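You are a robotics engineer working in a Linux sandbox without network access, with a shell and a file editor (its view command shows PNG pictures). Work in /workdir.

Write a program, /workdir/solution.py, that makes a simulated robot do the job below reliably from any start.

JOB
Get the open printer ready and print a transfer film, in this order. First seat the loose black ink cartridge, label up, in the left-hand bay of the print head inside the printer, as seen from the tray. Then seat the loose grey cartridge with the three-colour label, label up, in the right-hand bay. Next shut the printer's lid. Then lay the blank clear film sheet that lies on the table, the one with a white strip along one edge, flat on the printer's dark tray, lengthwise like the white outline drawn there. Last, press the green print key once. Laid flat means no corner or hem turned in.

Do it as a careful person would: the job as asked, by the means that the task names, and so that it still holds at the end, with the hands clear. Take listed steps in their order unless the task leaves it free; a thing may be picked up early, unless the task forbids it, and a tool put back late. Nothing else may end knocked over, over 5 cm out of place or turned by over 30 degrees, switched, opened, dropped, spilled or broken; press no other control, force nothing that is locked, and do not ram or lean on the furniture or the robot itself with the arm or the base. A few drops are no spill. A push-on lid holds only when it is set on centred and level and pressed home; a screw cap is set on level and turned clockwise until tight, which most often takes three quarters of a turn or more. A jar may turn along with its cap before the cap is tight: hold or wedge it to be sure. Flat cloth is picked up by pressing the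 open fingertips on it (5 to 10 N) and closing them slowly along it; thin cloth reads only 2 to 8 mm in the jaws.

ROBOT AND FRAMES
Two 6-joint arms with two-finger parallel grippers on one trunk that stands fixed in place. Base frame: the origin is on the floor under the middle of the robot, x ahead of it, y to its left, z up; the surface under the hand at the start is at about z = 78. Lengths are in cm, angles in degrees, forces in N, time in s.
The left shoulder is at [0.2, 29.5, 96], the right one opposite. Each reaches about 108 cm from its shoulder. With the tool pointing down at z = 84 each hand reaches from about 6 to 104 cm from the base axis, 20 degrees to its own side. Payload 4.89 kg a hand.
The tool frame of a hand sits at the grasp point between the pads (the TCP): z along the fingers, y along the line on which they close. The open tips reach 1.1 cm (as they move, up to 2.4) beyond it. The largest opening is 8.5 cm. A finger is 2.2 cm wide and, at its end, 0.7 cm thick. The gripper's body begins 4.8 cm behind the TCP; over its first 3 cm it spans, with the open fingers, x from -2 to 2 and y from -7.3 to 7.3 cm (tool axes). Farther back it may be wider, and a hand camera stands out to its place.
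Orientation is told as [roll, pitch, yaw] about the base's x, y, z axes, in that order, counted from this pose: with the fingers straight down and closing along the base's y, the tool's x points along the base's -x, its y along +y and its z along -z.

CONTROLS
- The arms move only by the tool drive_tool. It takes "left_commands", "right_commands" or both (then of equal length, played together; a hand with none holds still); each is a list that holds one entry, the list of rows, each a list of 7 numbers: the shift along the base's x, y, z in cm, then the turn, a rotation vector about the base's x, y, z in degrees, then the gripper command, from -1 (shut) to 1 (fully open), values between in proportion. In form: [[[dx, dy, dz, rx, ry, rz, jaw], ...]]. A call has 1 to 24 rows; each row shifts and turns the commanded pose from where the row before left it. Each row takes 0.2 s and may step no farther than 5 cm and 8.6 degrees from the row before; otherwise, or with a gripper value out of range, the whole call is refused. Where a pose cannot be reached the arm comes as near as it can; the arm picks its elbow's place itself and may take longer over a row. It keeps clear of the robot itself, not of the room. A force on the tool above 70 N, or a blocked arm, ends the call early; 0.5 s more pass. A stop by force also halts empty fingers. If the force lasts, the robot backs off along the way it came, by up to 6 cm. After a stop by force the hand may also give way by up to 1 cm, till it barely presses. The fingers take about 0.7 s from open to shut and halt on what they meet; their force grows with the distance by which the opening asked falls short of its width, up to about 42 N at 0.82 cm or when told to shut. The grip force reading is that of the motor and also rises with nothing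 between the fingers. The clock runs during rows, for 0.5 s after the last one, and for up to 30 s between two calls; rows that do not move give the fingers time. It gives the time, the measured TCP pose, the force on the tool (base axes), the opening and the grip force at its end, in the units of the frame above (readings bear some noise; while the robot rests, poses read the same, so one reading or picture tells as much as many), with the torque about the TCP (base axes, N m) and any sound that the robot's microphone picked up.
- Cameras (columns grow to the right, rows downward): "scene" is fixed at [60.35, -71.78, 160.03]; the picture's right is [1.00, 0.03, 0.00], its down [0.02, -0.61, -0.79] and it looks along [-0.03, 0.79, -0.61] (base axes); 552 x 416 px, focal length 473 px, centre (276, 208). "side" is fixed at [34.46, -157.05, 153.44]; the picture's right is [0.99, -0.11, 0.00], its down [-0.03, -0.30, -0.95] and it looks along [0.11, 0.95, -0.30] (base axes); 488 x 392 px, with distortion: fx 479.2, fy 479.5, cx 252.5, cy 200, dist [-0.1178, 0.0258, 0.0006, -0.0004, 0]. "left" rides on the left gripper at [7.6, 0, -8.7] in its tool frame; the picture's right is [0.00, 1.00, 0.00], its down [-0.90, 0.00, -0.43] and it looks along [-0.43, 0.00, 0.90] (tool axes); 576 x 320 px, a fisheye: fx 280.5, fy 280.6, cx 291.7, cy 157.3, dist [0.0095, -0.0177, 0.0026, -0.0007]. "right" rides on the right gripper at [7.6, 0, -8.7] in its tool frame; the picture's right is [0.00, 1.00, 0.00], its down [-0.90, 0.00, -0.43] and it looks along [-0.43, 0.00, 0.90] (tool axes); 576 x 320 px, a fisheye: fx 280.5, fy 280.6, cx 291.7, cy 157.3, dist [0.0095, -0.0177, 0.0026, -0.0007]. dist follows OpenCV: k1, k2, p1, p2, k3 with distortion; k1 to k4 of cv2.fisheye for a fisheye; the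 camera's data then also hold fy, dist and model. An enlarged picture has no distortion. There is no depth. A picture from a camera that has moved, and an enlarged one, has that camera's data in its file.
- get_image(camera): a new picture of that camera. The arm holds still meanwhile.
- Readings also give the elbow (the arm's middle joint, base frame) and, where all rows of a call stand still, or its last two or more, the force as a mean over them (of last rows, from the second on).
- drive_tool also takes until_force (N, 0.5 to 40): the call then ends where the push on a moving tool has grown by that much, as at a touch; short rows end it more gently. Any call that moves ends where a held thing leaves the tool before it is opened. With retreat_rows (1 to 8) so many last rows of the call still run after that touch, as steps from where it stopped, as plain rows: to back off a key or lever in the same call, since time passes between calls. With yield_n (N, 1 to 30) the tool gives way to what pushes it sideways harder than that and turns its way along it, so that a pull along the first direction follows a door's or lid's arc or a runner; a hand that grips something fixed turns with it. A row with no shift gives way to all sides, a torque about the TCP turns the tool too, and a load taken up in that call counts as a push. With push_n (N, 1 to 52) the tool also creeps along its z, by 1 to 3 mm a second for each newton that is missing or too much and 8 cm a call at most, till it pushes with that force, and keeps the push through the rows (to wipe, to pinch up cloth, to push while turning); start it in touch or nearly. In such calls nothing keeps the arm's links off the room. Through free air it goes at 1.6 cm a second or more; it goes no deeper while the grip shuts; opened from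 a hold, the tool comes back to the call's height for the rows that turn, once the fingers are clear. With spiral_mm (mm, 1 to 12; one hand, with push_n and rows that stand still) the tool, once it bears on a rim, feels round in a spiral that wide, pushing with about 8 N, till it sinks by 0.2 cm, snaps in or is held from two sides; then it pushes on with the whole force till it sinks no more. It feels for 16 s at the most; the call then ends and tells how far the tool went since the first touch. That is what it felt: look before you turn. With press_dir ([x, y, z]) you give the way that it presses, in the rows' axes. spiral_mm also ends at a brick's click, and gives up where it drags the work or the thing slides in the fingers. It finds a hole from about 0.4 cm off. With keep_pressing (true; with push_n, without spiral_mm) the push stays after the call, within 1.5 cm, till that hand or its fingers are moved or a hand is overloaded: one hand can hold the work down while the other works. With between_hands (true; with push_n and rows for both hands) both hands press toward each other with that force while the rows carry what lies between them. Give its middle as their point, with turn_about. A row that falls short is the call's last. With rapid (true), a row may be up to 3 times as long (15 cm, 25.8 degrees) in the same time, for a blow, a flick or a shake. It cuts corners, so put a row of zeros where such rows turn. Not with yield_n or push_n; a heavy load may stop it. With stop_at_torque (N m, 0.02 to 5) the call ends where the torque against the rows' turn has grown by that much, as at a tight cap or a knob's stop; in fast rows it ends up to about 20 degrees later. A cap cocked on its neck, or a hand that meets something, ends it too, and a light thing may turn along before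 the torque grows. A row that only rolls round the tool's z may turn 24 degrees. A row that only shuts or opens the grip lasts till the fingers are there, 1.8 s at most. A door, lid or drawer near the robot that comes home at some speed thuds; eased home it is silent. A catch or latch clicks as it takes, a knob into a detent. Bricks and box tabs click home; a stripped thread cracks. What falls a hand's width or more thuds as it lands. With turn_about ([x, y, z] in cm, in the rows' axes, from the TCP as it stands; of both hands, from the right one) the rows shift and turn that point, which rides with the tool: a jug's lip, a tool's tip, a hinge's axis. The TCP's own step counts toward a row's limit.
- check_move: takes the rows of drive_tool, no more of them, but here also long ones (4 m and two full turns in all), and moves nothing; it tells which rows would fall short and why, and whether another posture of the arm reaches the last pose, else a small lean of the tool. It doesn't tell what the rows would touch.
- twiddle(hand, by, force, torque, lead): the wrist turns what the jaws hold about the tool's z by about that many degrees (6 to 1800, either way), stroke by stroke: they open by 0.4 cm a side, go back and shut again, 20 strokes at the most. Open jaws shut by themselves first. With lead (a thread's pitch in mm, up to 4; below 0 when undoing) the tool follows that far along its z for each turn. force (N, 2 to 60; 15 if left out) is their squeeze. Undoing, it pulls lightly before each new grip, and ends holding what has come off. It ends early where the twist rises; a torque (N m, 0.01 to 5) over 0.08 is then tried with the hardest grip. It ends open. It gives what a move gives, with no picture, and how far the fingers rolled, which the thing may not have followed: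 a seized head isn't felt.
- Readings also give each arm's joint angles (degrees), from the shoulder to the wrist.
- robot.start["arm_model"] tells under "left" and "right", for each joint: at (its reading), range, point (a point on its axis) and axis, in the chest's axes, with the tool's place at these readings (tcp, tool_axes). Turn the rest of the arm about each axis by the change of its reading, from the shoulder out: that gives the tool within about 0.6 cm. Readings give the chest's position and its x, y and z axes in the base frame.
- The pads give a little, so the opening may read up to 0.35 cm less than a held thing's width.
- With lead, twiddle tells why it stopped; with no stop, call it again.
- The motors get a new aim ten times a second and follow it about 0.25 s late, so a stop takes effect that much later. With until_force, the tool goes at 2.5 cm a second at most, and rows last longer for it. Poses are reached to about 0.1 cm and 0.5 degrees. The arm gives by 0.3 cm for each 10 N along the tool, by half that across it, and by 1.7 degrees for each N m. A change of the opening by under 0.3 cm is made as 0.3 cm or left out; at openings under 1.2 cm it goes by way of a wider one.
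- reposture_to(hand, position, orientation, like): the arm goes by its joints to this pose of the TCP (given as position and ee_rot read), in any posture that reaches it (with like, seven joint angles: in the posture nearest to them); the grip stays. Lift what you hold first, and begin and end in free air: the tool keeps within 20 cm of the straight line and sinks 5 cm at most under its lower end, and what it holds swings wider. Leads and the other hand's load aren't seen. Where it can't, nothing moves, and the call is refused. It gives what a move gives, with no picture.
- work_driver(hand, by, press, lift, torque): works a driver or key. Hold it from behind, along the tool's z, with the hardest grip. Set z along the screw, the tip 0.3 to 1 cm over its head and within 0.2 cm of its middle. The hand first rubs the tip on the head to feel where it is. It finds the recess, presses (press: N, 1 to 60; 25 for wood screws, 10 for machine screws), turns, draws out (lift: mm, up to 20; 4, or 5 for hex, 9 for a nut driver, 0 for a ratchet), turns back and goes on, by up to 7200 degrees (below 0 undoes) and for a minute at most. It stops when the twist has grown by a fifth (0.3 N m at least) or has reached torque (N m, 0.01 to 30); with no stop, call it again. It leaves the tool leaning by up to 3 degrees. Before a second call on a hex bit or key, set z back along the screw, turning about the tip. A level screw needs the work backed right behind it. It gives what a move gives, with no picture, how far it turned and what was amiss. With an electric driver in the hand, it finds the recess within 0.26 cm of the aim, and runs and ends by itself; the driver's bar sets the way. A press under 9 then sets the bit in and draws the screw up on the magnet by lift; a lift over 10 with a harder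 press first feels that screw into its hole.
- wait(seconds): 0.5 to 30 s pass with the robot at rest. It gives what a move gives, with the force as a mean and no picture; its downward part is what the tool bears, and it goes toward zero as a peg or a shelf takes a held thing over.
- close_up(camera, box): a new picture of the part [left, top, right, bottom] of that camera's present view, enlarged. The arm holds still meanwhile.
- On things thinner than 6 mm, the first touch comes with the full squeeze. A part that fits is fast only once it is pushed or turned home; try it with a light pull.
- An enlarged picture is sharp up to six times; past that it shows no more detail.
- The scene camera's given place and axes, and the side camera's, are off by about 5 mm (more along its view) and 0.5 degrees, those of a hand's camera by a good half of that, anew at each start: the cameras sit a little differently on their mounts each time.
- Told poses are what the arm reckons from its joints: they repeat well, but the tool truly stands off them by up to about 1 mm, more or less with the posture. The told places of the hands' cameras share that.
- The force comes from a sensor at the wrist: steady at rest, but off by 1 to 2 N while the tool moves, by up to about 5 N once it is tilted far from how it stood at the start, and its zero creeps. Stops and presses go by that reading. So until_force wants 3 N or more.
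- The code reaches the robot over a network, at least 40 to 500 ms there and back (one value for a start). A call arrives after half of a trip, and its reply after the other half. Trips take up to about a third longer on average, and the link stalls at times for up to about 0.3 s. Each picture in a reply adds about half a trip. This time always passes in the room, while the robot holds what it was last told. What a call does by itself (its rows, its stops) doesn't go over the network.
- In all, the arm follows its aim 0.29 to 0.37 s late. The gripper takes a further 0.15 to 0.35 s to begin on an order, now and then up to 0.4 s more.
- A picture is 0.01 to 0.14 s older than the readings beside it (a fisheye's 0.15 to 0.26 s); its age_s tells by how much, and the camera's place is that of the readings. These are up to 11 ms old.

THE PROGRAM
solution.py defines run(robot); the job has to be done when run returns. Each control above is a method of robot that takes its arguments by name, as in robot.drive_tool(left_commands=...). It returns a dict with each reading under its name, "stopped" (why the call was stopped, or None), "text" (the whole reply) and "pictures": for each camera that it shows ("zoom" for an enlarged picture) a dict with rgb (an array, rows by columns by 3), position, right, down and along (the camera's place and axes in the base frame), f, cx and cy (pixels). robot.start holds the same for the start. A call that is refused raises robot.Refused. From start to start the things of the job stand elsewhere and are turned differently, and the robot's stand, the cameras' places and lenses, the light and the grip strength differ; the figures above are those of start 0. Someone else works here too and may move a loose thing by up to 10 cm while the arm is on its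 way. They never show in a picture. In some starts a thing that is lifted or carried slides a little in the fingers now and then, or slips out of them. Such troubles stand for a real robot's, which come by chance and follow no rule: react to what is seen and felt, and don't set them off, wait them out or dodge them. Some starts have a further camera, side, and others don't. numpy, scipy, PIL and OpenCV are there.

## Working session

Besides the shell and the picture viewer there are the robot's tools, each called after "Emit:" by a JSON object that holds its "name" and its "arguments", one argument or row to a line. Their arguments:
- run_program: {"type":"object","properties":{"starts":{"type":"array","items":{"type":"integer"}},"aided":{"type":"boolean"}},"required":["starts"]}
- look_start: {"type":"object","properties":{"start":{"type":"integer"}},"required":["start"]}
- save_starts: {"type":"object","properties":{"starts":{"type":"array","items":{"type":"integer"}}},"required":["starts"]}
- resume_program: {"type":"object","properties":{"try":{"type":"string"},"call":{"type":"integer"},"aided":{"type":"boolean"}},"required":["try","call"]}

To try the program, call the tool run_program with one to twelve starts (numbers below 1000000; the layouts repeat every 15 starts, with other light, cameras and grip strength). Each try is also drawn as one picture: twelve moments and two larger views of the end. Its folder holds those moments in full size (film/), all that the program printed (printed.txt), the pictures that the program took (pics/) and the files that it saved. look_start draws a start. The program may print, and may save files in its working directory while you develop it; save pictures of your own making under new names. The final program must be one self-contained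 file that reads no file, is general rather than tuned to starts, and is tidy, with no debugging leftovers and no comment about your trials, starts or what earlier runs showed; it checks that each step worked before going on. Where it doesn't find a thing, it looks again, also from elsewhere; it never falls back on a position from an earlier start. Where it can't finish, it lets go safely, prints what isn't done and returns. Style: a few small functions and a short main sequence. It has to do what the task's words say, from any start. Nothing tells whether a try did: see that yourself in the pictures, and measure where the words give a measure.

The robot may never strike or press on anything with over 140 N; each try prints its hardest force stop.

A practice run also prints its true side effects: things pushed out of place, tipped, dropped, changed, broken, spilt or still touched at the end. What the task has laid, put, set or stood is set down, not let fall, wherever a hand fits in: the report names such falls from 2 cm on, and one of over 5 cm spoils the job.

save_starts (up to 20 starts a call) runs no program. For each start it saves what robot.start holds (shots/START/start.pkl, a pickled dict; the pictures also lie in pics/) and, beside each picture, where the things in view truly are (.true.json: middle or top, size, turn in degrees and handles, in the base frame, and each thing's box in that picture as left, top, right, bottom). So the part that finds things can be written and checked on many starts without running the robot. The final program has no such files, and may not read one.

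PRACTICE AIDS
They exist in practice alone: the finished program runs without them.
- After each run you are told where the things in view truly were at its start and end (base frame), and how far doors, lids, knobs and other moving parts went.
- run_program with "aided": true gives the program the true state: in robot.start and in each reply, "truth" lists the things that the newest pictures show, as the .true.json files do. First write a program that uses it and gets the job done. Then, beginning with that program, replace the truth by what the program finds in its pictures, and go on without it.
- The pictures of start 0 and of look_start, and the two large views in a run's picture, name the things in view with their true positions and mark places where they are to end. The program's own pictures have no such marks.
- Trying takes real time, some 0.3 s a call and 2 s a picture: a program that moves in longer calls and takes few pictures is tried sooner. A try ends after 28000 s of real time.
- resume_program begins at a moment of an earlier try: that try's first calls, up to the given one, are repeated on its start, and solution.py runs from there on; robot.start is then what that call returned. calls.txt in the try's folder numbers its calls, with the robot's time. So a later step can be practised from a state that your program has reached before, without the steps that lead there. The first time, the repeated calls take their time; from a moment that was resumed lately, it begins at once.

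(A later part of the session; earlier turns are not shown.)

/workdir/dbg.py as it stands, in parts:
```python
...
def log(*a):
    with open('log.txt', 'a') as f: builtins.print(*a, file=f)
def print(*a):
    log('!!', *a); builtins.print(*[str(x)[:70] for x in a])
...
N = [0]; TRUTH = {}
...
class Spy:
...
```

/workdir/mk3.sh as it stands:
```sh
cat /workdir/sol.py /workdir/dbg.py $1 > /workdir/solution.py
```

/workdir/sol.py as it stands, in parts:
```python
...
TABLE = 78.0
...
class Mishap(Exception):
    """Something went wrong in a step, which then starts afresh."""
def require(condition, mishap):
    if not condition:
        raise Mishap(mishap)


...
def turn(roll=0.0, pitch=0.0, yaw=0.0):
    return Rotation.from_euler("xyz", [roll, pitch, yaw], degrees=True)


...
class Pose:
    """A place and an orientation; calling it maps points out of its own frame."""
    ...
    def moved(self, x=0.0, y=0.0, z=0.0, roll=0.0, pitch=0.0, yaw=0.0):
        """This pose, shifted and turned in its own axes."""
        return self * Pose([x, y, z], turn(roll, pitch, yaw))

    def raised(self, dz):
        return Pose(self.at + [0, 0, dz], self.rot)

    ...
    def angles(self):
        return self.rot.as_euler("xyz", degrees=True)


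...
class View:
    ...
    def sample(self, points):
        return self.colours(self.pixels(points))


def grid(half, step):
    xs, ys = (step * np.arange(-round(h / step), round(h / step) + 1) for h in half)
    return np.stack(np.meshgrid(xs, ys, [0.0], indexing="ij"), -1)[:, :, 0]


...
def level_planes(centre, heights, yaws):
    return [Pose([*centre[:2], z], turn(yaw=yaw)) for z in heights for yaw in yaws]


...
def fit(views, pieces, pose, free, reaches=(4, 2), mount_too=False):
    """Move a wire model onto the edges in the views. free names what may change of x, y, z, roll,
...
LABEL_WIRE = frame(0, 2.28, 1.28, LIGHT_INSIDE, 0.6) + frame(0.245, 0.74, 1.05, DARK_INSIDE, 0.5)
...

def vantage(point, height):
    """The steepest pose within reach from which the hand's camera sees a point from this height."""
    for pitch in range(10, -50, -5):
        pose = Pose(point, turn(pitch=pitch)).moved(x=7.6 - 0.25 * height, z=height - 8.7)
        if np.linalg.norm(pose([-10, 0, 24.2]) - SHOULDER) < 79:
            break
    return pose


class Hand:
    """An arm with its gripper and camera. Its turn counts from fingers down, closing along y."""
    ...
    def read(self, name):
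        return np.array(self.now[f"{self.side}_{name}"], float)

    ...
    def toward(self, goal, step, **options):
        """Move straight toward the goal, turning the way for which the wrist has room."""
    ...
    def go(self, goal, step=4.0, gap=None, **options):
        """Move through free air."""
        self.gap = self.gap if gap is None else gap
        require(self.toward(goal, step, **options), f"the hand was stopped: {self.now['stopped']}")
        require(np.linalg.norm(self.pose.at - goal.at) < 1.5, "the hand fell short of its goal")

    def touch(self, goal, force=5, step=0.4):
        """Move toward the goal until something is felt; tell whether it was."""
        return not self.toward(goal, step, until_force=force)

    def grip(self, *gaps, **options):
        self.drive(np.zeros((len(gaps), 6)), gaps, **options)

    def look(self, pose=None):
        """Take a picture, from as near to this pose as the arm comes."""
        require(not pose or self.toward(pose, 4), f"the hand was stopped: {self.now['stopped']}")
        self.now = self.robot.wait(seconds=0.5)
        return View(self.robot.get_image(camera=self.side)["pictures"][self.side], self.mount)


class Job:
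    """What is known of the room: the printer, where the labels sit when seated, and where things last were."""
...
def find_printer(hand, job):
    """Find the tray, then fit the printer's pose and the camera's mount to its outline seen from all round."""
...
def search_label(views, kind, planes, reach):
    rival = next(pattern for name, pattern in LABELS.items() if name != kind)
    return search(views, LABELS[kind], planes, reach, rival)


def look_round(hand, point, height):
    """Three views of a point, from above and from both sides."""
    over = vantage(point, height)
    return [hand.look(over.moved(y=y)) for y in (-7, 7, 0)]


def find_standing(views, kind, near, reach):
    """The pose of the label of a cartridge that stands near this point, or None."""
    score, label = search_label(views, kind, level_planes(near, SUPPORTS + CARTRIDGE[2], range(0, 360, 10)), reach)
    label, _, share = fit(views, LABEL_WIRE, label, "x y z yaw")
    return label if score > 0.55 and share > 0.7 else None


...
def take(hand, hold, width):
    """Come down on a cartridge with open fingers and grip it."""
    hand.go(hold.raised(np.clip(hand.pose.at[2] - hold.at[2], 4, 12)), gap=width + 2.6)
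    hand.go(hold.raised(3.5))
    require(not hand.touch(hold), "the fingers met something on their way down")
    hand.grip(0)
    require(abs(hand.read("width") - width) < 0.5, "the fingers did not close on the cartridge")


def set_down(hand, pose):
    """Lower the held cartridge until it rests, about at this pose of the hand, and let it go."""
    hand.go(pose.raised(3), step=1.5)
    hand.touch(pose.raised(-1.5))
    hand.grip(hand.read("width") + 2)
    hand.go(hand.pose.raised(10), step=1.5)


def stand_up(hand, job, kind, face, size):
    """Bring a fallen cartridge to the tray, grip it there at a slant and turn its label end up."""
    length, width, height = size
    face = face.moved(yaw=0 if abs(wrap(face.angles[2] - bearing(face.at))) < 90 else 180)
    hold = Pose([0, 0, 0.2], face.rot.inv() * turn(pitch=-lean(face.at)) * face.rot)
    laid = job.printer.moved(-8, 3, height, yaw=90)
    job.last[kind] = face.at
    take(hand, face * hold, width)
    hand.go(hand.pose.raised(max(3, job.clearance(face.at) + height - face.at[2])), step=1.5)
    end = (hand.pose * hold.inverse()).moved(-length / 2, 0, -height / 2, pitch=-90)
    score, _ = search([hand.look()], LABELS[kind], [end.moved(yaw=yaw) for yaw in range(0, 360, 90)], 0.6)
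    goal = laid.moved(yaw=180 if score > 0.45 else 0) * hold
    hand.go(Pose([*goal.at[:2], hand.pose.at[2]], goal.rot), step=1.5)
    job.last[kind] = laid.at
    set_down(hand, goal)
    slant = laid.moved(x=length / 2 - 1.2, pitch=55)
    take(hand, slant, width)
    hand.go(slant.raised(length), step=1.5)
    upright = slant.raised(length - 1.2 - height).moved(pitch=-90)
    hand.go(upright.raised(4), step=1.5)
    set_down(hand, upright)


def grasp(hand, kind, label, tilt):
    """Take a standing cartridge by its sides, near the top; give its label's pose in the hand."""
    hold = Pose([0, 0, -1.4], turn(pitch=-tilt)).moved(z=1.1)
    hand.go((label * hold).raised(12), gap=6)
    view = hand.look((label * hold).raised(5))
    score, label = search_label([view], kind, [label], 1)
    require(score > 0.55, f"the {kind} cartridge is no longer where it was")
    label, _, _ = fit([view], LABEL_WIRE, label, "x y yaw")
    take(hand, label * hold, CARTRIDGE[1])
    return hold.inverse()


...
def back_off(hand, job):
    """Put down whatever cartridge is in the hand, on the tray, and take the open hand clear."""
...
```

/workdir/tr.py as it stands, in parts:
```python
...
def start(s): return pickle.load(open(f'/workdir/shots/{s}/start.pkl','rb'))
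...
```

```bash
cd /workdir && grep -h -i "click\|thud\|sound\|heard" runs/018_start2[1456]/log.txt runs/019_start22/log.txt | sed 's/t [0-9.]* \[.*j7//' | cut -c1-330 | head -40; grep -h "press_print" runs/018_start26/log.txt | cut -c1-260; grep -h -B3 -A12 "held thing left" runs/018_start2[156]/log.txt | grep -v "search\|fit" | cut -c1-220 | head -70
```

```text
press_print/touch/toward  36.9 stopped in row 11 (left hand): the force on the tool changed by as much as was asked; the commanded pose now lies on the row's lin heard: click
press_print/touch/toward  39.9 stopped in row 11 (left hand): the force on the tool changed by as much as was asked; the commanded pose now lies on the row's lin heard: click
press_print/touch/toward  37.1 stopped in row 11 (left hand): the force on the tool changed by as much as was asked; the commanded pose now lies on the row's lin heard: click
press_print/look/toward t 376.4 [55.39, -13.41, 98.68] [0.1, -12.4, 0.0] F [0.6, -0.5, 0.3] w 8.4 j7 39.9 
  PIC 56 press_print ('black ', [84.8, 18.1, 86.9], -90.0, 0) ('colour', [84.7, 11.1, 86.9], -90.0, 0) ('blank ', [63.5, 3.9, 81.5], None, None)
press_print/go/toward t 379.5 [57.16, -13.39, 91.46] [0.1, 0.1, 0.0] F [-0.1, -0.3, 0.7] w 0.0 j7 37.0 
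press_print/go/toward t 380.7 [57.12, -13.39, 86.76] [0.1, 0.1, 0.0] F [0.0, -0.5, 0.4] w 0.0 j7 37.1 
press_print/grip t 381.6 [57.1, -13.38, 86.75] [0.1, 0.1, 0.0] F [0.1, -0.3, 0.6] w 0.0 j7 37.1 
press_print/touch/toward t 384.5 [57.1, -13.39, 85.69] [0.1, 0.1, 0.0] F [0.2, -0.6, 2.3] w 0.0 j7 37.1 stopped in row 11 (left hand): the force on the tool changed by as much as was asked; the commanded pose now lies on the row's lin heard: click
press_print/go/toward t 385.6 [57.1, -13.39, 93.39] [-0.4, -0.4, 0.0] F [0.4, -0.1, -0.1] w 0.0 j7 37.0 
press_print/grip t 387.6 [57.1, -13.39, 93.39] [-0.4, -0.4, 0.0] F [0.3, -0.1, 0.0] w 8.51 j7 37.0 
press_print/tray_is_out/look/toward t 393.4 [57.61, 3.93, 111.44] [-0.1, -0.1, 0.4] F [0.2, -1.0, 0.3] w 8.51 j7 24.8 
  PIC 57 press_print/tray_is_out ('black ', [84.8, 1.9, 86.9], -90.0, 0) ('colour', [84.7, -5.1, 86.9], -90.0, 0) ('blank ', [79.9, 3.9, 81.5], None, None)
  fit press_print/tray_is_out [63.67  3.92 81.43] [0.   0.   0.07] share 0.31 
press_print/tray_is_out/look/toward t 401.2 [57.62, 3.92, 111.45] [0.0, 0.0, 0.0] F [0.4, -1.2, 0.3] w 8.51 j7 24.3 
  PIC 58 press_print/tray_is_out ('black ', [84.8, -2.8, 86.9], -90.0, 0) ('colour', [84.7, -9.8, 86.9], -90.0, 0) ('blank ', [91.6, 3.9, 81.5], None, None)
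  fit press_print/tray_is_out [63.07  3.91 81.43] [0.   0.   0.07] share 0.12 
press_print/tray_is_out/look/toward t 408.9 [57.62, 3.92, 111.45] [0.0, 0.0, 0.0] F [0.3, -0.9, 0.4] w 8.51 j7 24.3 
  PIC 59 press_print/tray_is_out ('black ', [84.8, 18.1, 86.9], -90.0, 0) ('colour', [84.8, 11.1, 86.9], -90.0, 0) ('blank ', [69.2, 3.9, 81.5], None, None)
  fit press_print/tray_is_out [64.94  3.94 81.43] [0.   0.   0.07] share 0.62 
  PIC 15 seat_cartridge/in_hand ('black ', [33.2, 25.4, 80.9], 137.0, 0) ('colour', [25.5, 25.1, 80.9], 134.0, 0) ('blank ', [30.0, 4.0, 78.0], None, None)
seat_cartridge/go/toward t 80.9 [33.04, 25.49, 91.54] [0.1, 1.1, -133.3] F [-0.4, 0.1, -0.5] w 0.0 j7 -126.2 stopped in row 4 (left hand): the held thing left the tool; the commanded pose is now the measured one
!! seat_cartridge: the hand was stopped: stopped in row 4 (left hand): the held thing left the tool; the commanded pose is now the measured one
back_off/toward t 82.7 [33.01, 25.48, 100.95] [0.0, 1.1, -133.3] F [0.4, -0.4, -0.2] w 0.0 j7 -126.2 
back_off/grip t 84.7 [33.01, 25.48, 100.94] [0.0, 1.0, -133.3] F [0.5, -0.3, 0.0] w 8.53 j7 -126.2 
back_off/toward t 89.5 [55.63, 8.88, 103.53] [0.2, 0.4, 0.2] F [-0.4, 0.0, 0.0] w 8.53 j7 20.9 
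seat_cartridge/find_cartridge/look_round/look/toward t 91.8 [37.34, 18.32, 106.43] [-0.1, 9.6, -0.2] F [0.9, 0.6, 0.4] w 8.53 j7 14.9 
  PIC 16 seat_cartridge/find_cartridge/look_round ('black ', [33.3, 25.5, 80.9], 136.0, 0) ('colour', [25.5, 25.1, 80.9], 134.0, 0) ('blank ', [30.0, 4.0, 78.0], None, None)
seat_cartridge/find_cartridge/look_round/look/toward t 94.9 [37.36, 32.39, 106.44] [-0.2, 9.7, 0.1] F [0.3, 0.3, -0.4] w 8.53 j7 -6.2 
  PIC 17 seat_cartridge/find_cartridge/look_round ('black ', [33.3, 25.5, 80.9], 136.0, 0) ('colour', [25.5, 25.1, 80.9], 134.0, 0) ('blank ', [30.0, 4.0, 78.0], None, None)
seat_cartridge/find_cartridge/look_round/look/toward t 97.7 [37.33, 25.34, 106.42] [0.2, 10.3, 0.1] F [-0.1, 1.0, -0.1] w 8.53 j7 5.3 
  PIC 18 seat_cartridge/find_cartridge/look_round ('black ', [33.3, 25.5, 80.9], 136.0, 0) ('colour', [25.5, 25.1, 80.9], 134.0, 0) ('blank ', [30.0, 4.0, 78.0], None, None)
seat_cartridge/grasp/go/toward t 109.5 [33.34, 25.32, 95.54] [-0.2, 0.0, -133.7] F [0.6, 0.2, -0.2] w 5.98 j7 -127.0 
--
  PIC 30 seat_cartridge/in_hand ('black ', [89.7, 17.9, 86.9], -90.0, 0) ('colour', [58.8, 9.0, 88.0], -90.0, 2) ('blank ', [35.0, 4.0, 78.0], None, None)
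seat_cartridge/go/toward t 186.6 [77.15, 10.92, 92.08] [0.0, -9.4, -0.1] F [-0.8, -0.8, 0.8] w 0.0 j7 14.1 stopped in row 10 (left hand): the held thing left the tool; the commanded pose is now the measured one
!! seat_cartridge: the hand was stopped: stopped in row 10 (left hand): the held thing left the tool; the commanded pose is now the measured one
back_off/toward t 188.7 [77.1, 10.95, 101.03] [0.0, -9.5, -0.1] F [-0.3, -0.8, 1.0] w 0.0 j7 14.1 
back_off/grip t 190.7 [77.1, 10.95, 101.04] [0.1, -9.5, -0.1] F [-0.5, -0.3, 0.6] w 8.47 j7 14.1 
back_off/toward t 192.7 [60.6, 8.88, 104.06] [0.1, -0.1, 0.0] F [0.4, -0.4, -0.1] w 8.47 j7 19.1 
seat_cartridge/find_cartridge/look_round/look/toward t 194.5 [73.84, 3.77, 106.88] [-0.3, -19.3, 0.1] F [-1.1, -0.8, 0.5] w 8.47 j7 20.6 
  PIC 31 seat_cartridge/find_cartridge/look_round ('black ', [89.7, 17.9, 86.9], -90.0, 0) ('colour', [69.7, 13.0, 82.8], 91.0, 90) ('blank ', [35.0, 4.0, 78.0], None, None)
seat_cartridge/find_cartridge/look_round/look/toward t 198.1 [73.82, 17.84, 106.98] [0.0, -20.1, -0.1] F [0.0, -0.3, 0.2] w 8.47 j7 9.3 
  PIC 32 seat_cartridge/find_cartridge/look_round ('black ', [89.7, 17.9, 86.9], -90.0, 0) ('colour', [69.7, 13.0, 82.8], 91.0, 90) ('blank ', [35.0, 4.0, 78.0], None, None)
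seat_cartridge/find_cartridge/look_round/look/toward t 201.4 [73.79, 10.81, 106.98] [0.3, -19.9, -0.1] F [-1.1, 0.0, 1.4] w 8.47 j7 15.2 
  PIC 33 seat_cartridge/find_cartridge/look_round ('black ', [89.7, 17.9, 86.9], -90.0, 0) ('colour', [69.7, 13.0, 82.8], 91.0, 90) ('blank ', [35.0, 4.0, 78.0], None, None)
seat_cartridge/find_cartridge/look/toward t 211.3 [44.65, 33.89, 118.29] [-0.4, 9.6, -0.2] F [1.4, -0.2, -0.3] w 8.47 j7 -7.5 
--
  PIC 17 seat_cartridge/in_hand ('black ', [53.4, 8.9, 88.7], -90.0, 1) ('colour', [33.8, 19.3, 80.9], -128.0, 0) ('blank ', [30.0, 3.9, 78.0], None, None)
seat_cartridge/go/toward t 85.2 [71.22, 10.87, 91.15] [-0.1, 1.8, 0.3] F [0.0, -0.5, 0.8] w 0.0 j7 14.9 stopped in row 10 (left hand): the held thing left the tool; the commanded pose is now the measured one
!! seat_cartridge: the hand was stopped: stopped in row 10 (left hand): the held thing left the tool; the commanded pose is now the measured one
back_off/toward t 87.0 [71.2, 10.86, 101.0] [-0.2, 1.6, 0.3] F [-0.1, -0.1, -0.2] w 0.0 j7 14.9 
back_off/grip t 89.0 [71.2, 10.86, 101.0] [-0.1, 1.6, 0.3] F [-0.1, -0.2, -0.2] w 8.51 j7 14.9 
back_off/toward t 90.6 [55.52, 8.9, 103.47] [-0.2, 0.1, 0.2] F [-0.3, -0.3, 0.2] w 8.51 j7 20.9 
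seat_cartridge/find_cartridge/look_round/look/toward t 92.2 [69.15, 3.78, 106.66] [0.1, -14.4, -0.1] F [0.0, 0.2, 0.4] w 8.51 j7 21.8 
  PIC 18 seat_cartridge/find_cartridge/look_round ('black ', [59.7, 8.4, 84.4], -85.0, 0) ('colour', [33.8, 19.3, 80.9], -128.0, 0) ('blank ', [30.0, 3.9, 78.0], None, None)
seat_cartridge/find_cartridge/look_round/look/toward t 95.1 [68.98, 17.83, 106.62] [0.0, -14.5, -0.1] F [0.0, -0.5, 0.2] w 8.51 j7 10.1 
  PIC 19 seat_cartridge/find_cartridge/look_round ('black ', [59.7, 8.4, 84.4], -85.0, 0) ('colour', [33.8, 19.3, 80.9], -128.0, 0) ('blank ', [30.0, 3.9, 78.0], None, None)
seat_cartridge/find_cartridge/look_round/look/toward t 97.5 [69.01, 10.8, 106.56] [0.2, -14.5, 0.0] F [0.2, 0.1, 0.1] w 8.51 j7 16.3 
  PIC 20 seat_cartridge/find_cartridge/look_round ('black ', [59.7, 8.4, 84.4], -85.0, 0) ('colour', [33.8, 19.3, 80.9], -128.0, 0) ('blank ', [30.0, 3.9, 78.0], None, None)
seat_cartridge/find_cartridge/look/toward t 106.5 [39.54, 33.8, 117.8] [0.2, 9.7, 0.2] F [-0.5, -0.8, 0.3] w 8.51 j7 -7.6 
```

```bash
cd /workdir && ls; grep -l -i "click" runs/*/printed.txt runs/*/log.txt 2>/dev/null | tr '\n' ' '; grep -h "insert" runs/018_start2[01]/log.txt | cut -c1-200; cat shots/0/pics/000_scene.true.json | head -c 2500; ls runs/018_start20 | head -80 | tr '\n' ' '; grep -n "until_force\|push_n" p*.py 2>/dev/null | cut -c1-200 | head -30
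```

```text
a1.py
a2.py
a3.py
d1.py
dbg.py
e1.py
e2.py
e3.py
e4.py
e5.py
e6.py
e7.py
e8.py
e9.py
fb.py
h.py
kin.py
lib.py
m.png
m1.py
m_a.png
m_b.png
mk.sh
mk2.sh
mk3.sh
mont.py
p1.py
pics
runs
sd.py
see.py
shots
sm.py
sol.py
solution.py
start0
t1.py
t2.py
t3.py
t4.py
t5.py
t6.py
t7.py
t8.py
tr.py
v
runs/009_start0/log.txt runs/011_start4/log.txt runs/012_start19/log.txt runs/012_start22/log.txt runs/017_start19/log.txt runs/017_start22/log.txt runs/018_start20/log.txt runs/018_start21/log.txt runs/018_start24/log.txt runs/018_start26/log.txt runs/018_start31/log.txt seat_cartridge/insert/touch/toward t 92.6 [89.72, 18.01, 92.05] [0.2, -5.7, 0.2] F [0.8, 0.0, 0.7] w 2.6 j7 7.6 stopped in row 5 (left hand): the force on the tool changed by as much as was asked; the
seat_cartridge/insert/grip t 98.4 [89.89, 18.11, 89.78] [0.1, -6.6, -0.3] F [0.5, -0.2, 0.3] w 2.6 j7 6.9 stopped in row 3 (left hand): it sank and bears again, or is held from two sides; the commande
seat_cartridge/insert/touch/toward t 156.0 [89.33, 11.05, 91.65] [-0.2, -9.0, 0.3] F [-0.2, -0.3, 1.4] w 2.6 j7 12.4 stopped in row 4 (left hand): the force on the tool changed by as much as was asked
seat_cartridge/insert/grip t 161.7 [89.59, 11.05, 89.36] [0.0, -10.1, 0.3] F [0.2, -0.6, 0.6] w 2.6 j7 12.4 stopped in row 3 (left hand): it sank and bears again, or is held from two sides; the comman
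seat_cartridge/insert/touch/toward t 148.4 [84.74, 17.91, 90.03] [0.0, 0.4, 0.4] F [-0.3, 0.1, 1.0] w 2.58 j7 8.0 stopped in row 10 (left hand): the force on the tool changed by as much as was asked; 
seat_cartridge/insert/touch/toward t 220.8 [84.9, 10.97, 89.61] [0.4, 1.1, 0.4] F [0.2, 0.2, 0.6] w 2.58 j7 12.8 stopped in row 10 (left hand): the force on the tool changed by as much as was asked; t
{"time_s": 0.0, "things": [{"name": "black ink cartridge", "centre": [42.1, 19.0, 80.9], "size": [2.6, 4.6, 5.8], "yaw": -81.0, "tilt": 0, "foot_top_z": [78.0, 83.8], "box": [202, 229, 222, 254]}, {"name": "black cartridge bay", "top": [84.8, 13.0, 84.0], "size": [2.9, 4.9], "yaw": -90.0}, {"name": "colour ink cartridge", "centre": [29.2, 29.9, 80.9], "size": [2.6, 4.6, 5.8], "yaw": -144.0, "tilt": 0, "foot_top_z": [78.0, 83.8], "box": [161, 200, 179, 228]}, {"name": "colour cartridge bay", "top": [84.8, 6.0, 84.0], "size": [2.9, 4.9], "yaw": -90.0}, {"name": "printer lid", "centre": [96.0, -1.0, 101.8], "handles": [[97.7, -1.0, 109.1]], "moves": "turns", "axis": [0.0, 1.0, 0.0], "pivot": [94.3, -1.0, 93.0], "now": 105.0, "shut_open": [0.0, 105.0], "box": [428, 152, 533, 346]}, {"name": "blank film", "centre": [30.0, -1.0, 78.0], "corners": [[40.5, -15.9, 78.0], [40.5, 13.8, 78.0], [19.5, 13.8, 78.0], [19.5, -15.9, 78.0]], "top_z": 78.1, "own_corners": [[40.5, -15.9, 78.0], [19.5, -15.9, 78.0], [19.5, 13.8, 78.0], [40.5, 13.8, 78.0]], "lies_open": 1.0, "box": [119, 262, 203, 267]}, {"name": "printer tray", "top": [63.5, -1.0, 81.5], "size": [24.0, 32.0], "yaw": -90.0}, {"name": "print key", "centre": [57.0, -18.3, 83.1], "handles": [[57.0, -18.3, 83.5]], "moves": "slides", "axis": [0.0, 0.0, -1.0], "now": -0.0, "shut_open": [0.0, 0.2], "box": [257, 359, 269, 372]}]}001.pkl 002.pkl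 003.pkl 004.pkl 005.pkl 006.pkl 007.pkl 008.pkl 009.pkl 010.pkl 011.pkl 012.pkl 013.pkl 014.pkl 015.pkl 016.pkl 017.pkl 018.pkl 019.pkl 020.pkl 021.pkl 022.pkl 023.pkl 024.pkl 025.pkl 026.pkl 027.pkl 028.pkl 029.pkl 030.pkl 031.pkl 032.pkl 033.pkl 034.pkl 035.pkl 036.pkl 037.pkl 038.pkl 039.pkl 040.pkl 041.pkl 042.pkl 043.pkl calls.txt film film.png log.txt pics printed.txt solution.py 
```

```bash
cd /workdir && cp sol.py sol_019.py && python3 - <<'E'
s=open('sol.py').read()
def rep(a,b):
    global s
    assert s.count(a)==1,(s.count(a),a)
    s=s.replace(a,b)
rep('''def vantage(point, height):
    """The steepest pose within reach from which the hand's camera sees a point from this height."""
    for pitch in range(10, -50, -5):
        pose = Pose(point, turn(pitch=pitch)).moved''','''def vantage(point, height, roll=0):
    """The steepest pose within reach from which the hand's camera sees a point from this height."""
    for pitch in range(10, -50, -5):
        pose = Pose(point, turn(roll, pitch)).moved''')
rep('''    over = vantage(point, height)
    return [hand.look(over.moved(y=y)) for y in (-7, 7, 0)]
''','''    return [hand.look(vantage(point, height, roll)) for roll in (18, -18, 0)]
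''')
rep('''gap=width + 2.6)
    hand.go(hold.raised(3.5))
    require(not hand.touch(hold), "the fingers met something on their way down")
    hand.grip(0)
    require(abs(hand.read("width") - width) < 0.5, "the fingers did not close on the cartridge")
''','''gap=width + 1.8)
    hand.go(hold.raised(3.5))
    hand.touch(hold)
    require(hand.pose.at[2] < hold.at[2] + 1, "the fingers met something on their way down")
    hand.grip(0)
    if abs(hand.read("width") - width) > 0.5:
        hand.grip(width + 1.8)
        raise Mishap("the fingers did not close on the cartridge")
''')
rep("hold = Pose([0, 0, 0.2], face.rot","hold = Pose([0, 0, -0.1], face.rot")
rep("height - face.at[2])), step=1.5)","height - face.at[2])), step=0.5, until_force=15)")
rep('''    hand.go((label * hold).raised(12), gap=6)
    view = hand.look((label * hold).raised(5))
    score, label = search_label([view], kind, [label], 1)
    require(score > 0.55, f"the {kind} cartridge is no longer where it was")
''','''    hand.go((label * hold).raised(12), gap=6)
    for aside in (0, 5, -5):
        view = hand.look((label * hold).raised(6).moved(y=aside))
        score, seen = search_label([view], kind, [label], 1)
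        if score > 0.7:
            break
    require(score > 0.55, f"the {kind} cartridge is no longer where it was")
''')
rep('fit([view], LABEL_WIRE, label, "x y yaw")','fit([view], LABEL_WIRE, seen, "x y yaw")')
open('sol.py','w').write(s)
E
cat > d2.py <<'E'

def face_scores(views, plane, points, step, half, c=0.03, pen=1.0):
    sides=0; inside=0
    nx,ny=(np.round(half/step)).astype(int)
    for view in views:
        image=cv2.GaussianBlur(np.log(view.sample(plane(points)).mean(-1)+12),(0,0),0.8)
        gx,gy=np.abs(np.gradient(image))
        ex=cv2.blur(np.tanh(np.maximum(gx-gy,0)/c),(2*ny-1,1))
        ey=cv2.blur(np.tanh(np.maximum(gy-gx,0)/c),(1,2*nx-1))
        sides=sides+np.array([np.roll(ex,nx,0),np.roll(ex,-nx,0),np.roll(ey,ny,1),np.roll(ey,-ny,1)])
        inside=inside+cv2.blur(np.tanh((gx+gy)/c/2),(2*ny-5,2*nx-5))
    return (sides/len(views)).prod(0)**.25-pen*inside/len(views)
def five(hand, p, h):
    vs = look_round(hand, p, h)
    b = vantage(p, h); pitch = b.angles[1]
    hand.look(Pose(p, turn(0, pitch - 22)).moved(x=7.6 - 0.25 * h, z=h - 8.7))
    return vs
def run(robot):
    robot = Spy(robot)
    Hand(robot, "right").toward(Pose([25, -45, 122]), 4)
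    hand, job = Hand(robot, "left"), Job()
    find_printer(hand, job)
    log('PRINTER', job.printer.at, job.printer.angles)
    rng = np.random.default_rng(int(robot.start['left_position'][0] * 1000))
    for kind in ('black', 'colour'):
        name = kind + ' ink cartridge'; drops = 0; fails = 0
        while fails < 2:
            try:
                hand.look(vantage(np.array(job.last.get(kind, job.printer([-28, 28, 0]))), 40))
                t = TRUTH[name]; c = np.array(t['centre']); H = t['foot_top_z'][1] - t['foot_top_z'][0]
                log('STATE', kind, c - job.printer.at, t['tilt'], t['foot_top_z'])
                if t['tilt'] > 20:
                    log('SET far', kind, N[0] + 1); five(hand, np.array([*(c[:2] + rng.normal(size=2) * 5), TABLE + 6]), 40)
                    log('SET near', kind, N[0] + 1); views = five(hand, np.array([*(c[:2] + rng.normal(size=2) * .3), t['foot_top_z'][1]]), 26)
                    size = min(((5.8, 4.6, 2.6), (5.8, 2.6, 4.6), (4.6, 2.6, 5.8)), key=lambda s: abs(s[2] - H))
                    pts = grid((4.5, 4.5), .15)
                    s, face = max(((face_scores(views, P, pts, .15, np.array(size[:2]) / 2)[27:-27, 27:-27].max(), P) for P in level_planes(c, [t['foot_top_z'][1]], range(0, 180, 4))), key=lambda x: x[0])
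                    log('FACE', s, face.at, face.angles, size)
                    stand_up(hand, job, kind, face, size)
                    continue
                label = find_standing(look_round(hand, c + [0, 0, 2.9], 26), kind, c, 2)
                require(label, 'no label')
                job.last[kind] = label.at
                held = grasp(hand, kind, label, 0)
                hand.go(hand.pose.raised(8), step=2)
                if drops == DROPS:
                    hand.go(job.printer.moved(-8, 3, 14)); hand.go(job.printer.moved(12, -8, 14)); set_down(hand, job.printer.moved(12, -8, 5.5)); break
                drops += 1
                u = rng.uniform()
                p = job.printer([-30 + 40 * u, 25 * max(0, 1 - 2.2 * u) + 5 + rng.normal() * 4, 10.5])
                a = rng.uniform(0, 360)
                hand.go(Pose(p, turn(25 * np.sin(np.radians(a)), 38 * np.cos(np.radians(a)), rng.uniform(-60, 60))), step=2)
                hand.grip(8.5)
                job.last[kind] = hand.pose.at
                hand.toward(hand.pose.raised(10), 3)
                log('DROP', kind, hand.pose.at - job.printer.at); fails = 0
            except Mishap as m:
                print('mishap', m); fails += 1; back_off(hand, job)
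DROPS = 5
E
./mk3.sh d2.py; python3 -c "import solution"
```

```text
(no output)
```

Emit:
{"name": "run_program", "arguments": {
  "starts": [19,22,31,30],
  "aided": true
}}

```text
start 19: the program ran to its end; ended at 519 s after 319 calls; force stops 0; side effects: none; picture: runs/020_start19/film.png
truly, at the start (base frame, cm): black ink cartridge middle [49.0, 25.0, 80.9], turned -90.0 degrees; black cartridge bay top [89.8, 13.0, 84.0], turned -90.0 degrees; colour ink cartridge middle [47.3, 43.7, 80.9], turned 173.0 degrees; colour cartridge bay top [89.8, 6.0, 84.0], turned -90.0 degrees; printer lid middle [101.0, -1.0, 101.8], turned to 105.0 degrees (shut 0.0, open 105.0); blank film middle [35.0, -1.0, 78.0], its own corners [[45.5, -15.9, 78.0], [24.5, -15.9, 78.0], [24.5, 13.8, 78.0], [45.5, 13.8, 78.0]], 100% lying open; printer tray top [68.5, -1.0, 81.5], turned -90.0 degrees; print key middle [62.0, -18.3, 83.1], slid to -0.0 (shut 0.0, open 0.2); power key middle [55.0, -18.3, 83.1], slid to -0.0 (shut 0.0, open 0.2)
truly, at the end (base frame, cm): 
truly, parts that move: printer lid turns from 0 (shut) to 105 (open) degrees: 105 at the start, 105 to 105 on the way, 105 at the end; print key slides from 0 (shut) to 2 (open) mm: -0 at the start, -0 to -0 on the way, -0 at the end; power key slides from 0 (shut) to 2 (open) mm: -0 at the start, -0 to -0 on the way, -0 at the end; plant spray bottle trigger turns from 0 (shut) to 20 (open) degrees: -0 at the start, -0 to -0 on the way, -0 at the end; printer tray slides from 0 (shut) to 348 (open) mm: 0 at the start, 0 to 0.5 on the way, 0.5 at the end; clean key slides from 0 (shut) to 2 (open) mm: -0 at the start, -0 to -0 on the way, -0 at the end; print head slides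 from 0 (shut) to 210 (open) mm: 0 at the start, 0 to 0 on the way, 0 at the end; dryer switch turns from -11 (shut) to 11 (open) degrees: -11 at the start, -11 to -11 on the way, -11 at the end
mishap the fingers did not close on the cartridge
mishap the fingers did not close on the cartridge
mishap no label
mishap no label

start 22: the program ran to its end; ended at 748 s after 525 calls; force stops 0; side effects: none; picture: runs/020_start22/film.png
truly, at the start (base frame, cm): black ink cartridge middle [38.4, 34.8, 80.9], turned 7.0 degrees; black cartridge bay top [84.8, 18.0, 84.0], turned -90.0 degrees; colour ink cartridge middle [30.4, 24.2, 80.9], turned -58.0 degrees; colour cartridge bay top [84.8, 11.0, 84.0], turned -90.0 degrees; printer lid middle [96.0, 4.0, 101.8], turned to 105.0 degrees (shut 0.0, open 105.0); blank film middle [30.0, 4.0, 78.0], its own corners [[40.5, -10.9, 78.0], [19.5, -10.9, 78.0], [19.5, 18.8, 78.0], [40.5, 18.8, 78.0]], 100% lying open; printer tray top [63.5, 4.0, 81.5], turned -90.0 degrees; print key middle [57.0, -13.3, 83.1], slid to -0.0 (shut 0.0, open 0.2)
truly, at the end (base frame, cm): black ink cartridge middle [61.2, 4.6, 83.8], turned 98.0 degrees; black cartridge bay top [84.8, 18.0, 84.0], turned -90.0 degrees; colour ink cartridge middle [55.9, 2.2, 83.8], turned 0.0 degrees; colour cartridge bay top [84.8, 11.0, 84.0], turned -90.0 degrees; printer lid middle [96.0, 4.0, 101.8], turned to 105.0 degrees (shut 0.0, open 105.0); blank film middle [29.2, 4.3, 78.0], its own corners [[41.4, -9.3, 78.0], [20.5, -11.7, 78.0], [17.1, 17.8, 78.0], [38.0, 20.2, 78.0]], 100% lying open; printer tray top [63.5, 4.0, 81.5], turned -90.0 degrees; print key middle [57.0, -13.3, 83.1], slid to -0.0 (shut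 0.0, open 0.2); printer tray middle [63.5, 4.0, 81.1], slid to 0.03 (shut 0.0, open 34.8); plant spray bottle trigger middle [71.4, 32.0, 96.0], turned to -0.0 degrees (shut 0.0, open 20.0); power key middle [50.0, -13.3, 83.1], slid to -0.0 (shut 0.0, open 0.2); clean key middle [64.0, -13.3, 83.1], slid to -0.0 (shut 0.0, open 0.2); plant spray bottle middle [74.5, 32.0, 89.2], turned 0.0 degrees; print head middle [86.8, 14.5, 84.7], slid to 0.0 (shut 0.0, open 21.0); round brush middle [74.3, 40.8, 88.9], turned -17.0 degrees; flat brush middle [73.0, 45.8, 89.0], turned -158.0 degrees
truly, parts that move: printer lid turns from 0 (shut) to 105 (open) degrees: 105 at the start, 105 to 105 on the way, 105 at the end; print key slides from 0 (shut) to 2 (open) mm: -0 at the start, -0 to -0 on the way, -0 at the end; plant spray bottle trigger turns from 0 (shut) to 20 (open) degrees: -0 at the start, -0 to -0 on the way, -0 at the end; printer tray slides from 0 (shut) to 348 (open) mm: 0 at the start, 0 to 0.3 on the way, 0.3 at the end; clean key slides from 0 (shut) to 2 (open) mm: -0 at the start, -0 to -0 on the way, -0 at the end; power key slides from 0 (shut) to 2 (open) mm: -0 at the start, -0 to -0 on the way, -0 at the end; print head slides from 0 (shut) to 210 (open) mm: 0 at the start, 0 to 0 on the way, 0 at the end; dryer switch turns from -11 (shut) to 11 (open) degrees: -11 at the start, -11 to -11 on the way, -11 at the end
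mishap the hand was stopped: stopped in row 10 (left hand): the held thing le
mishap the hand was stopped: stopped in row 22 (left hand): the held thing le
mishap the hand was stopped: stopped in row 5 (left hand): the held thing lef
mishap the hand was stopped: stopped in row 7 (left hand): the held thing lef
mishap the fingers did not close on the cartridge
mishap the fingers met something on their way down

start 31: the program ran to its end; ended at 991 s after 526 calls; force stops 0; side effects: none; picture: runs/020_start31/film.png
truly, at the start (base frame, cm): black ink cartridge middle [39.4, 27.3, 80.9], turned -1.0 degrees; black cartridge bay top [84.8, 13.0, 84.0], turned -90.0 degrees; colour ink cartridge middle [30.7, 26.3, 80.9], turned -120.0 degrees; colour cartridge bay top [84.8, 6.0, 84.0], turned -90.0 degrees; printer lid middle [96.0, -1.0, 101.8], turned to 105.0 degrees (shut 0.0, open 105.0); blank film middle [30.0, -1.0, 78.0], its own corners [[40.5, -15.8, 78.0], [19.5, -15.8, 78.0], [19.5, 13.8, 78.0], [40.5, 13.8, 78.0]], 100% lying open; printer tray top [63.5, -1.0, 81.5], turned -90.0 degrees; print key middle [57.0, -18.2, 83.1], slid to -0.0 (shut 0.0, open 0.2); plant spray bottle trigger middle [71.4, 27.0, 96.0], turned to -0.0 degrees (shut 0.0, open 20.0); lamp arm middle [90.3, 38.7, 122.6], turned to 0.0 degrees (shut 0.0, open 80.0); plant spray bottle middle [74.5, 27.0, 89.2], turned 0.0 degrees; round brush middle [74.3, 35.8, 88.9], turned -17.0 degrees
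truly, at the end (base frame, cm): black ink cartridge middle [75.3, -9.2, 84.4], turned -90.0 degrees; black cartridge bay top [84.8, 13.0, 84.0], turned -90.0 degrees; colour ink cartridge middle [56.8, 2.1, 82.8], turned 178.0 degrees; colour cartridge bay top [84.8, 6.0, 84.0], turned -90.0 degrees; printer lid middle [96.0, -1.0, 101.8], turned to 105.0 degrees (shut 0.0, open 105.0); blank film middle [29.8, -1.1, 78.0], its own corners [[40.6, -15.7, 78.0], [19.6, -16.1, 78.0], [19.0, 13.6, 78.0], [40.0, 14.0, 78.0]], 100% lying open; printer tray top [63.5, -1.0, 81.5], turned -90.0 degrees; print key middle [57.0, -18.2, 83.1], slid to -0.0 (shut 0.0, open 0.2); printer tray middle [63.5, -1.0, 81.1], slid to 0.02 (shut 0.0, open 34.8); plant spray bottle trigger middle [71.4, 27.0, 96.0], turned to -0.0 degrees (shut 0.0, open 20.0); power key middle [50.0, -18.2, 83.1], slid to -0.0 (shut 0.0, open 0.2); clean key middle [64.0, -18.2, 83.1], slid to -0.0 (shut 0.0, open 0.2); plant spray bottle middle [74.5, 27.0, 89.2], turned 0.0 degrees; print head middle [86.8, 9.5, 84.7], slid to 0.0 (shut 0.0, open 21.0); flat brush middle [73.0, 40.8, 89.0], turned -158.0 degrees; dryer switch middle [60.5, -35.5, 83.6], turned to -11.0 degrees (shut -11.0, open 11.0)
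truly, parts that move: printer lid turns from 0 (shut) to 105 (open) degrees: 105 at the start, 105 to 105 on the way, 105 at the end; print key slides from 0 (shut) to 2 (open) mm: -0 at the start, -0 to -0 on the way, -0 at the end; plant spray bottle trigger turns from 0 (shut) to 20 (open) degrees: -0 at the start, -0 to -0 on the way, -0 at the end; lamp arm turns from 0 (shut) to 80 (open) degrees: 0 at the start, 0 to 0 on the way, 0 at the end; printer tray slides from 0 (shut) to 348 (open) mm: 0 at the start, 0 to 0.2 on the way, 0.2 at the end; clean key slides from 0 (shut) to 2 (open) mm: -0 at the start, -0 to -0 on the way, -0 at the end; power key slides from 0 (shut) to 2 (open) mm: -0 at the start, -0 to -0 on the way, -0 at the end; print head slides from 0 (shut) to 210 (open) mm: 0 at the start, 0 to 0 on the way, 0 at the end
mishap the hand was stopped: stopped in row 8 (left hand): the held thing lef
mishap the hand was stopped: stopped in row 8 (left hand): the held thing lef

start 30: the program ran to its end; ended at 899 s after 548 calls; force stops 0; side effects: none; picture: runs/020_start30/film.png
truly, at the start (base frame, cm): black ink cartridge middle [42.1, 19.0, 80.9], turned -81.0 degrees; black cartridge bay top [84.8, 13.0, 84.0], turned -90.0 degrees; colour ink cartridge middle [29.2, 29.9, 80.9], turned -143.0 degrees; colour cartridge bay top [84.8, 6.0, 84.0], turned -90.0 degrees; printer lid middle [96.0, -1.0, 101.8], turned to 105.0 degrees (shut 0.0, open 105.0); blank film middle [30.0, -1.0, 78.0], its own corners [[40.5, -15.8, 78.0], [19.5, -15.8, 78.0], [19.5, 13.8, 78.0], [40.5, 13.8, 78.0]], 100% lying open; printer tray top [63.5, -1.0, 81.5], turned -90.0 degrees; print key middle [57.0, -18.2,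 83.1], slid to -0.0 (shut 0.0, open 0.2); plant spray bottle trigger middle [71.4, 27.0, 96.0], turned to -0.0 degrees (shut 0.0, open 20.0); lamp arm middle [90.3, 38.7, 122.6], turned to 0.0 degrees (shut 0.0, open 80.0); round brush middle [74.3, 35.8, 88.9], turned -17.0 degrees; plant spray bottle middle [74.5, 27.0, 89.2], turned 0.0 degrees
truly, at the end (base frame, cm): black ink cartridge middle [75.7, -9.1, 84.4], turned -90.0 degrees; black cartridge bay top [84.8, 13.0, 84.0], turned -90.0 degrees; colour ink cartridge middle [67.8, -6.1, 82.8], turned -99.0 degrees; colour cartridge bay top [84.8, 6.0, 84.0], turned -90.0 degrees; printer lid middle [96.0, -1.0, 101.8], turned to 105.0 degrees (shut 0.0, open 105.0); blank film middle [30.0, -1.0, 78.0], its own corners [[40.5, -15.8, 78.0], [19.5, -15.8, 78.0], [19.5, 13.8, 78.0], [40.5, 13.8, 78.0]], 100% lying open; printer tray top [63.6, -1.0, 81.5], turned -90.0 degrees; print key middle [57.0, -18.2, 83.1], slid to -0.0 (shut 0.0, open 0.2); printer tray middle [63.6, -1.0, 81.1], slid to 0.05 (shut 0.0, open 34.8); plant spray bottle trigger middle [71.4, 27.0, 96.0], turned to -0.0 degrees (shut 0.0, open 20.0); power key middle [50.0, -18.2, 83.1], slid to -0.0 (shut 0.0, open 0.2); clean key middle [64.0, -18.2, 83.1], slid to -0.0 (shut 0.0, open 0.2); plant spray bottle middle [74.5, 27.0, 89.2], turned 0.0 degrees; print head middle [86.8, 9.5, 84.7], slid to 0.0 (shut 0.0, open 21.0); flat brush middle [73.0, 40.8, 89.0], turned -158.0 degrees; dryer switch middle [60.5, -35.5, 83.6], turned to -11.0 degrees (shut -11.0, open 11.0)
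truly, parts that move: printer lid turns from 0 (shut) to 105 (open) degrees: 105 at the start, 105 to 105 on the way, 105 at the end; print key slides from 0 (shut) to 2 (open) mm: -0 at the start, -0 to -0 on the way, -0 at the end; plant spray bottle trigger turns from 0 (shut) to 20 (open) degrees: -0 at the start, -0 to -0 on the way, -0 at the end; lamp arm turns from 0 (shut) to 80 (open) degrees: 0 at the start, 0 to 0 on the way, 0 at the end; printer tray slides from 0 (shut) to 348 (open) mm: 0 at the start, 0 to 0.6 on the way, 0.5 at the end; clean key slides from 0 (shut) to 2 (open) mm: -0 at the start, -0 to -0 on the way, -0 at the end; power key slides from 0 (shut) to 2 (open) mm: -0 at the start, -0 to -0 on the way, -0 at the end; print head slides from 0 (shut) to 210 (open) mm: 0 at the start, 0 to 0 on the way, 0 at the end
mishap the hand was stopped: stopped in row 5 (left hand): the held thing lef
mishap the hand was stopped: stopped in row 21 (left hand): the held thing le
mishap the hand was stopped: stopped in row 24 (left hand): the held thing le
```

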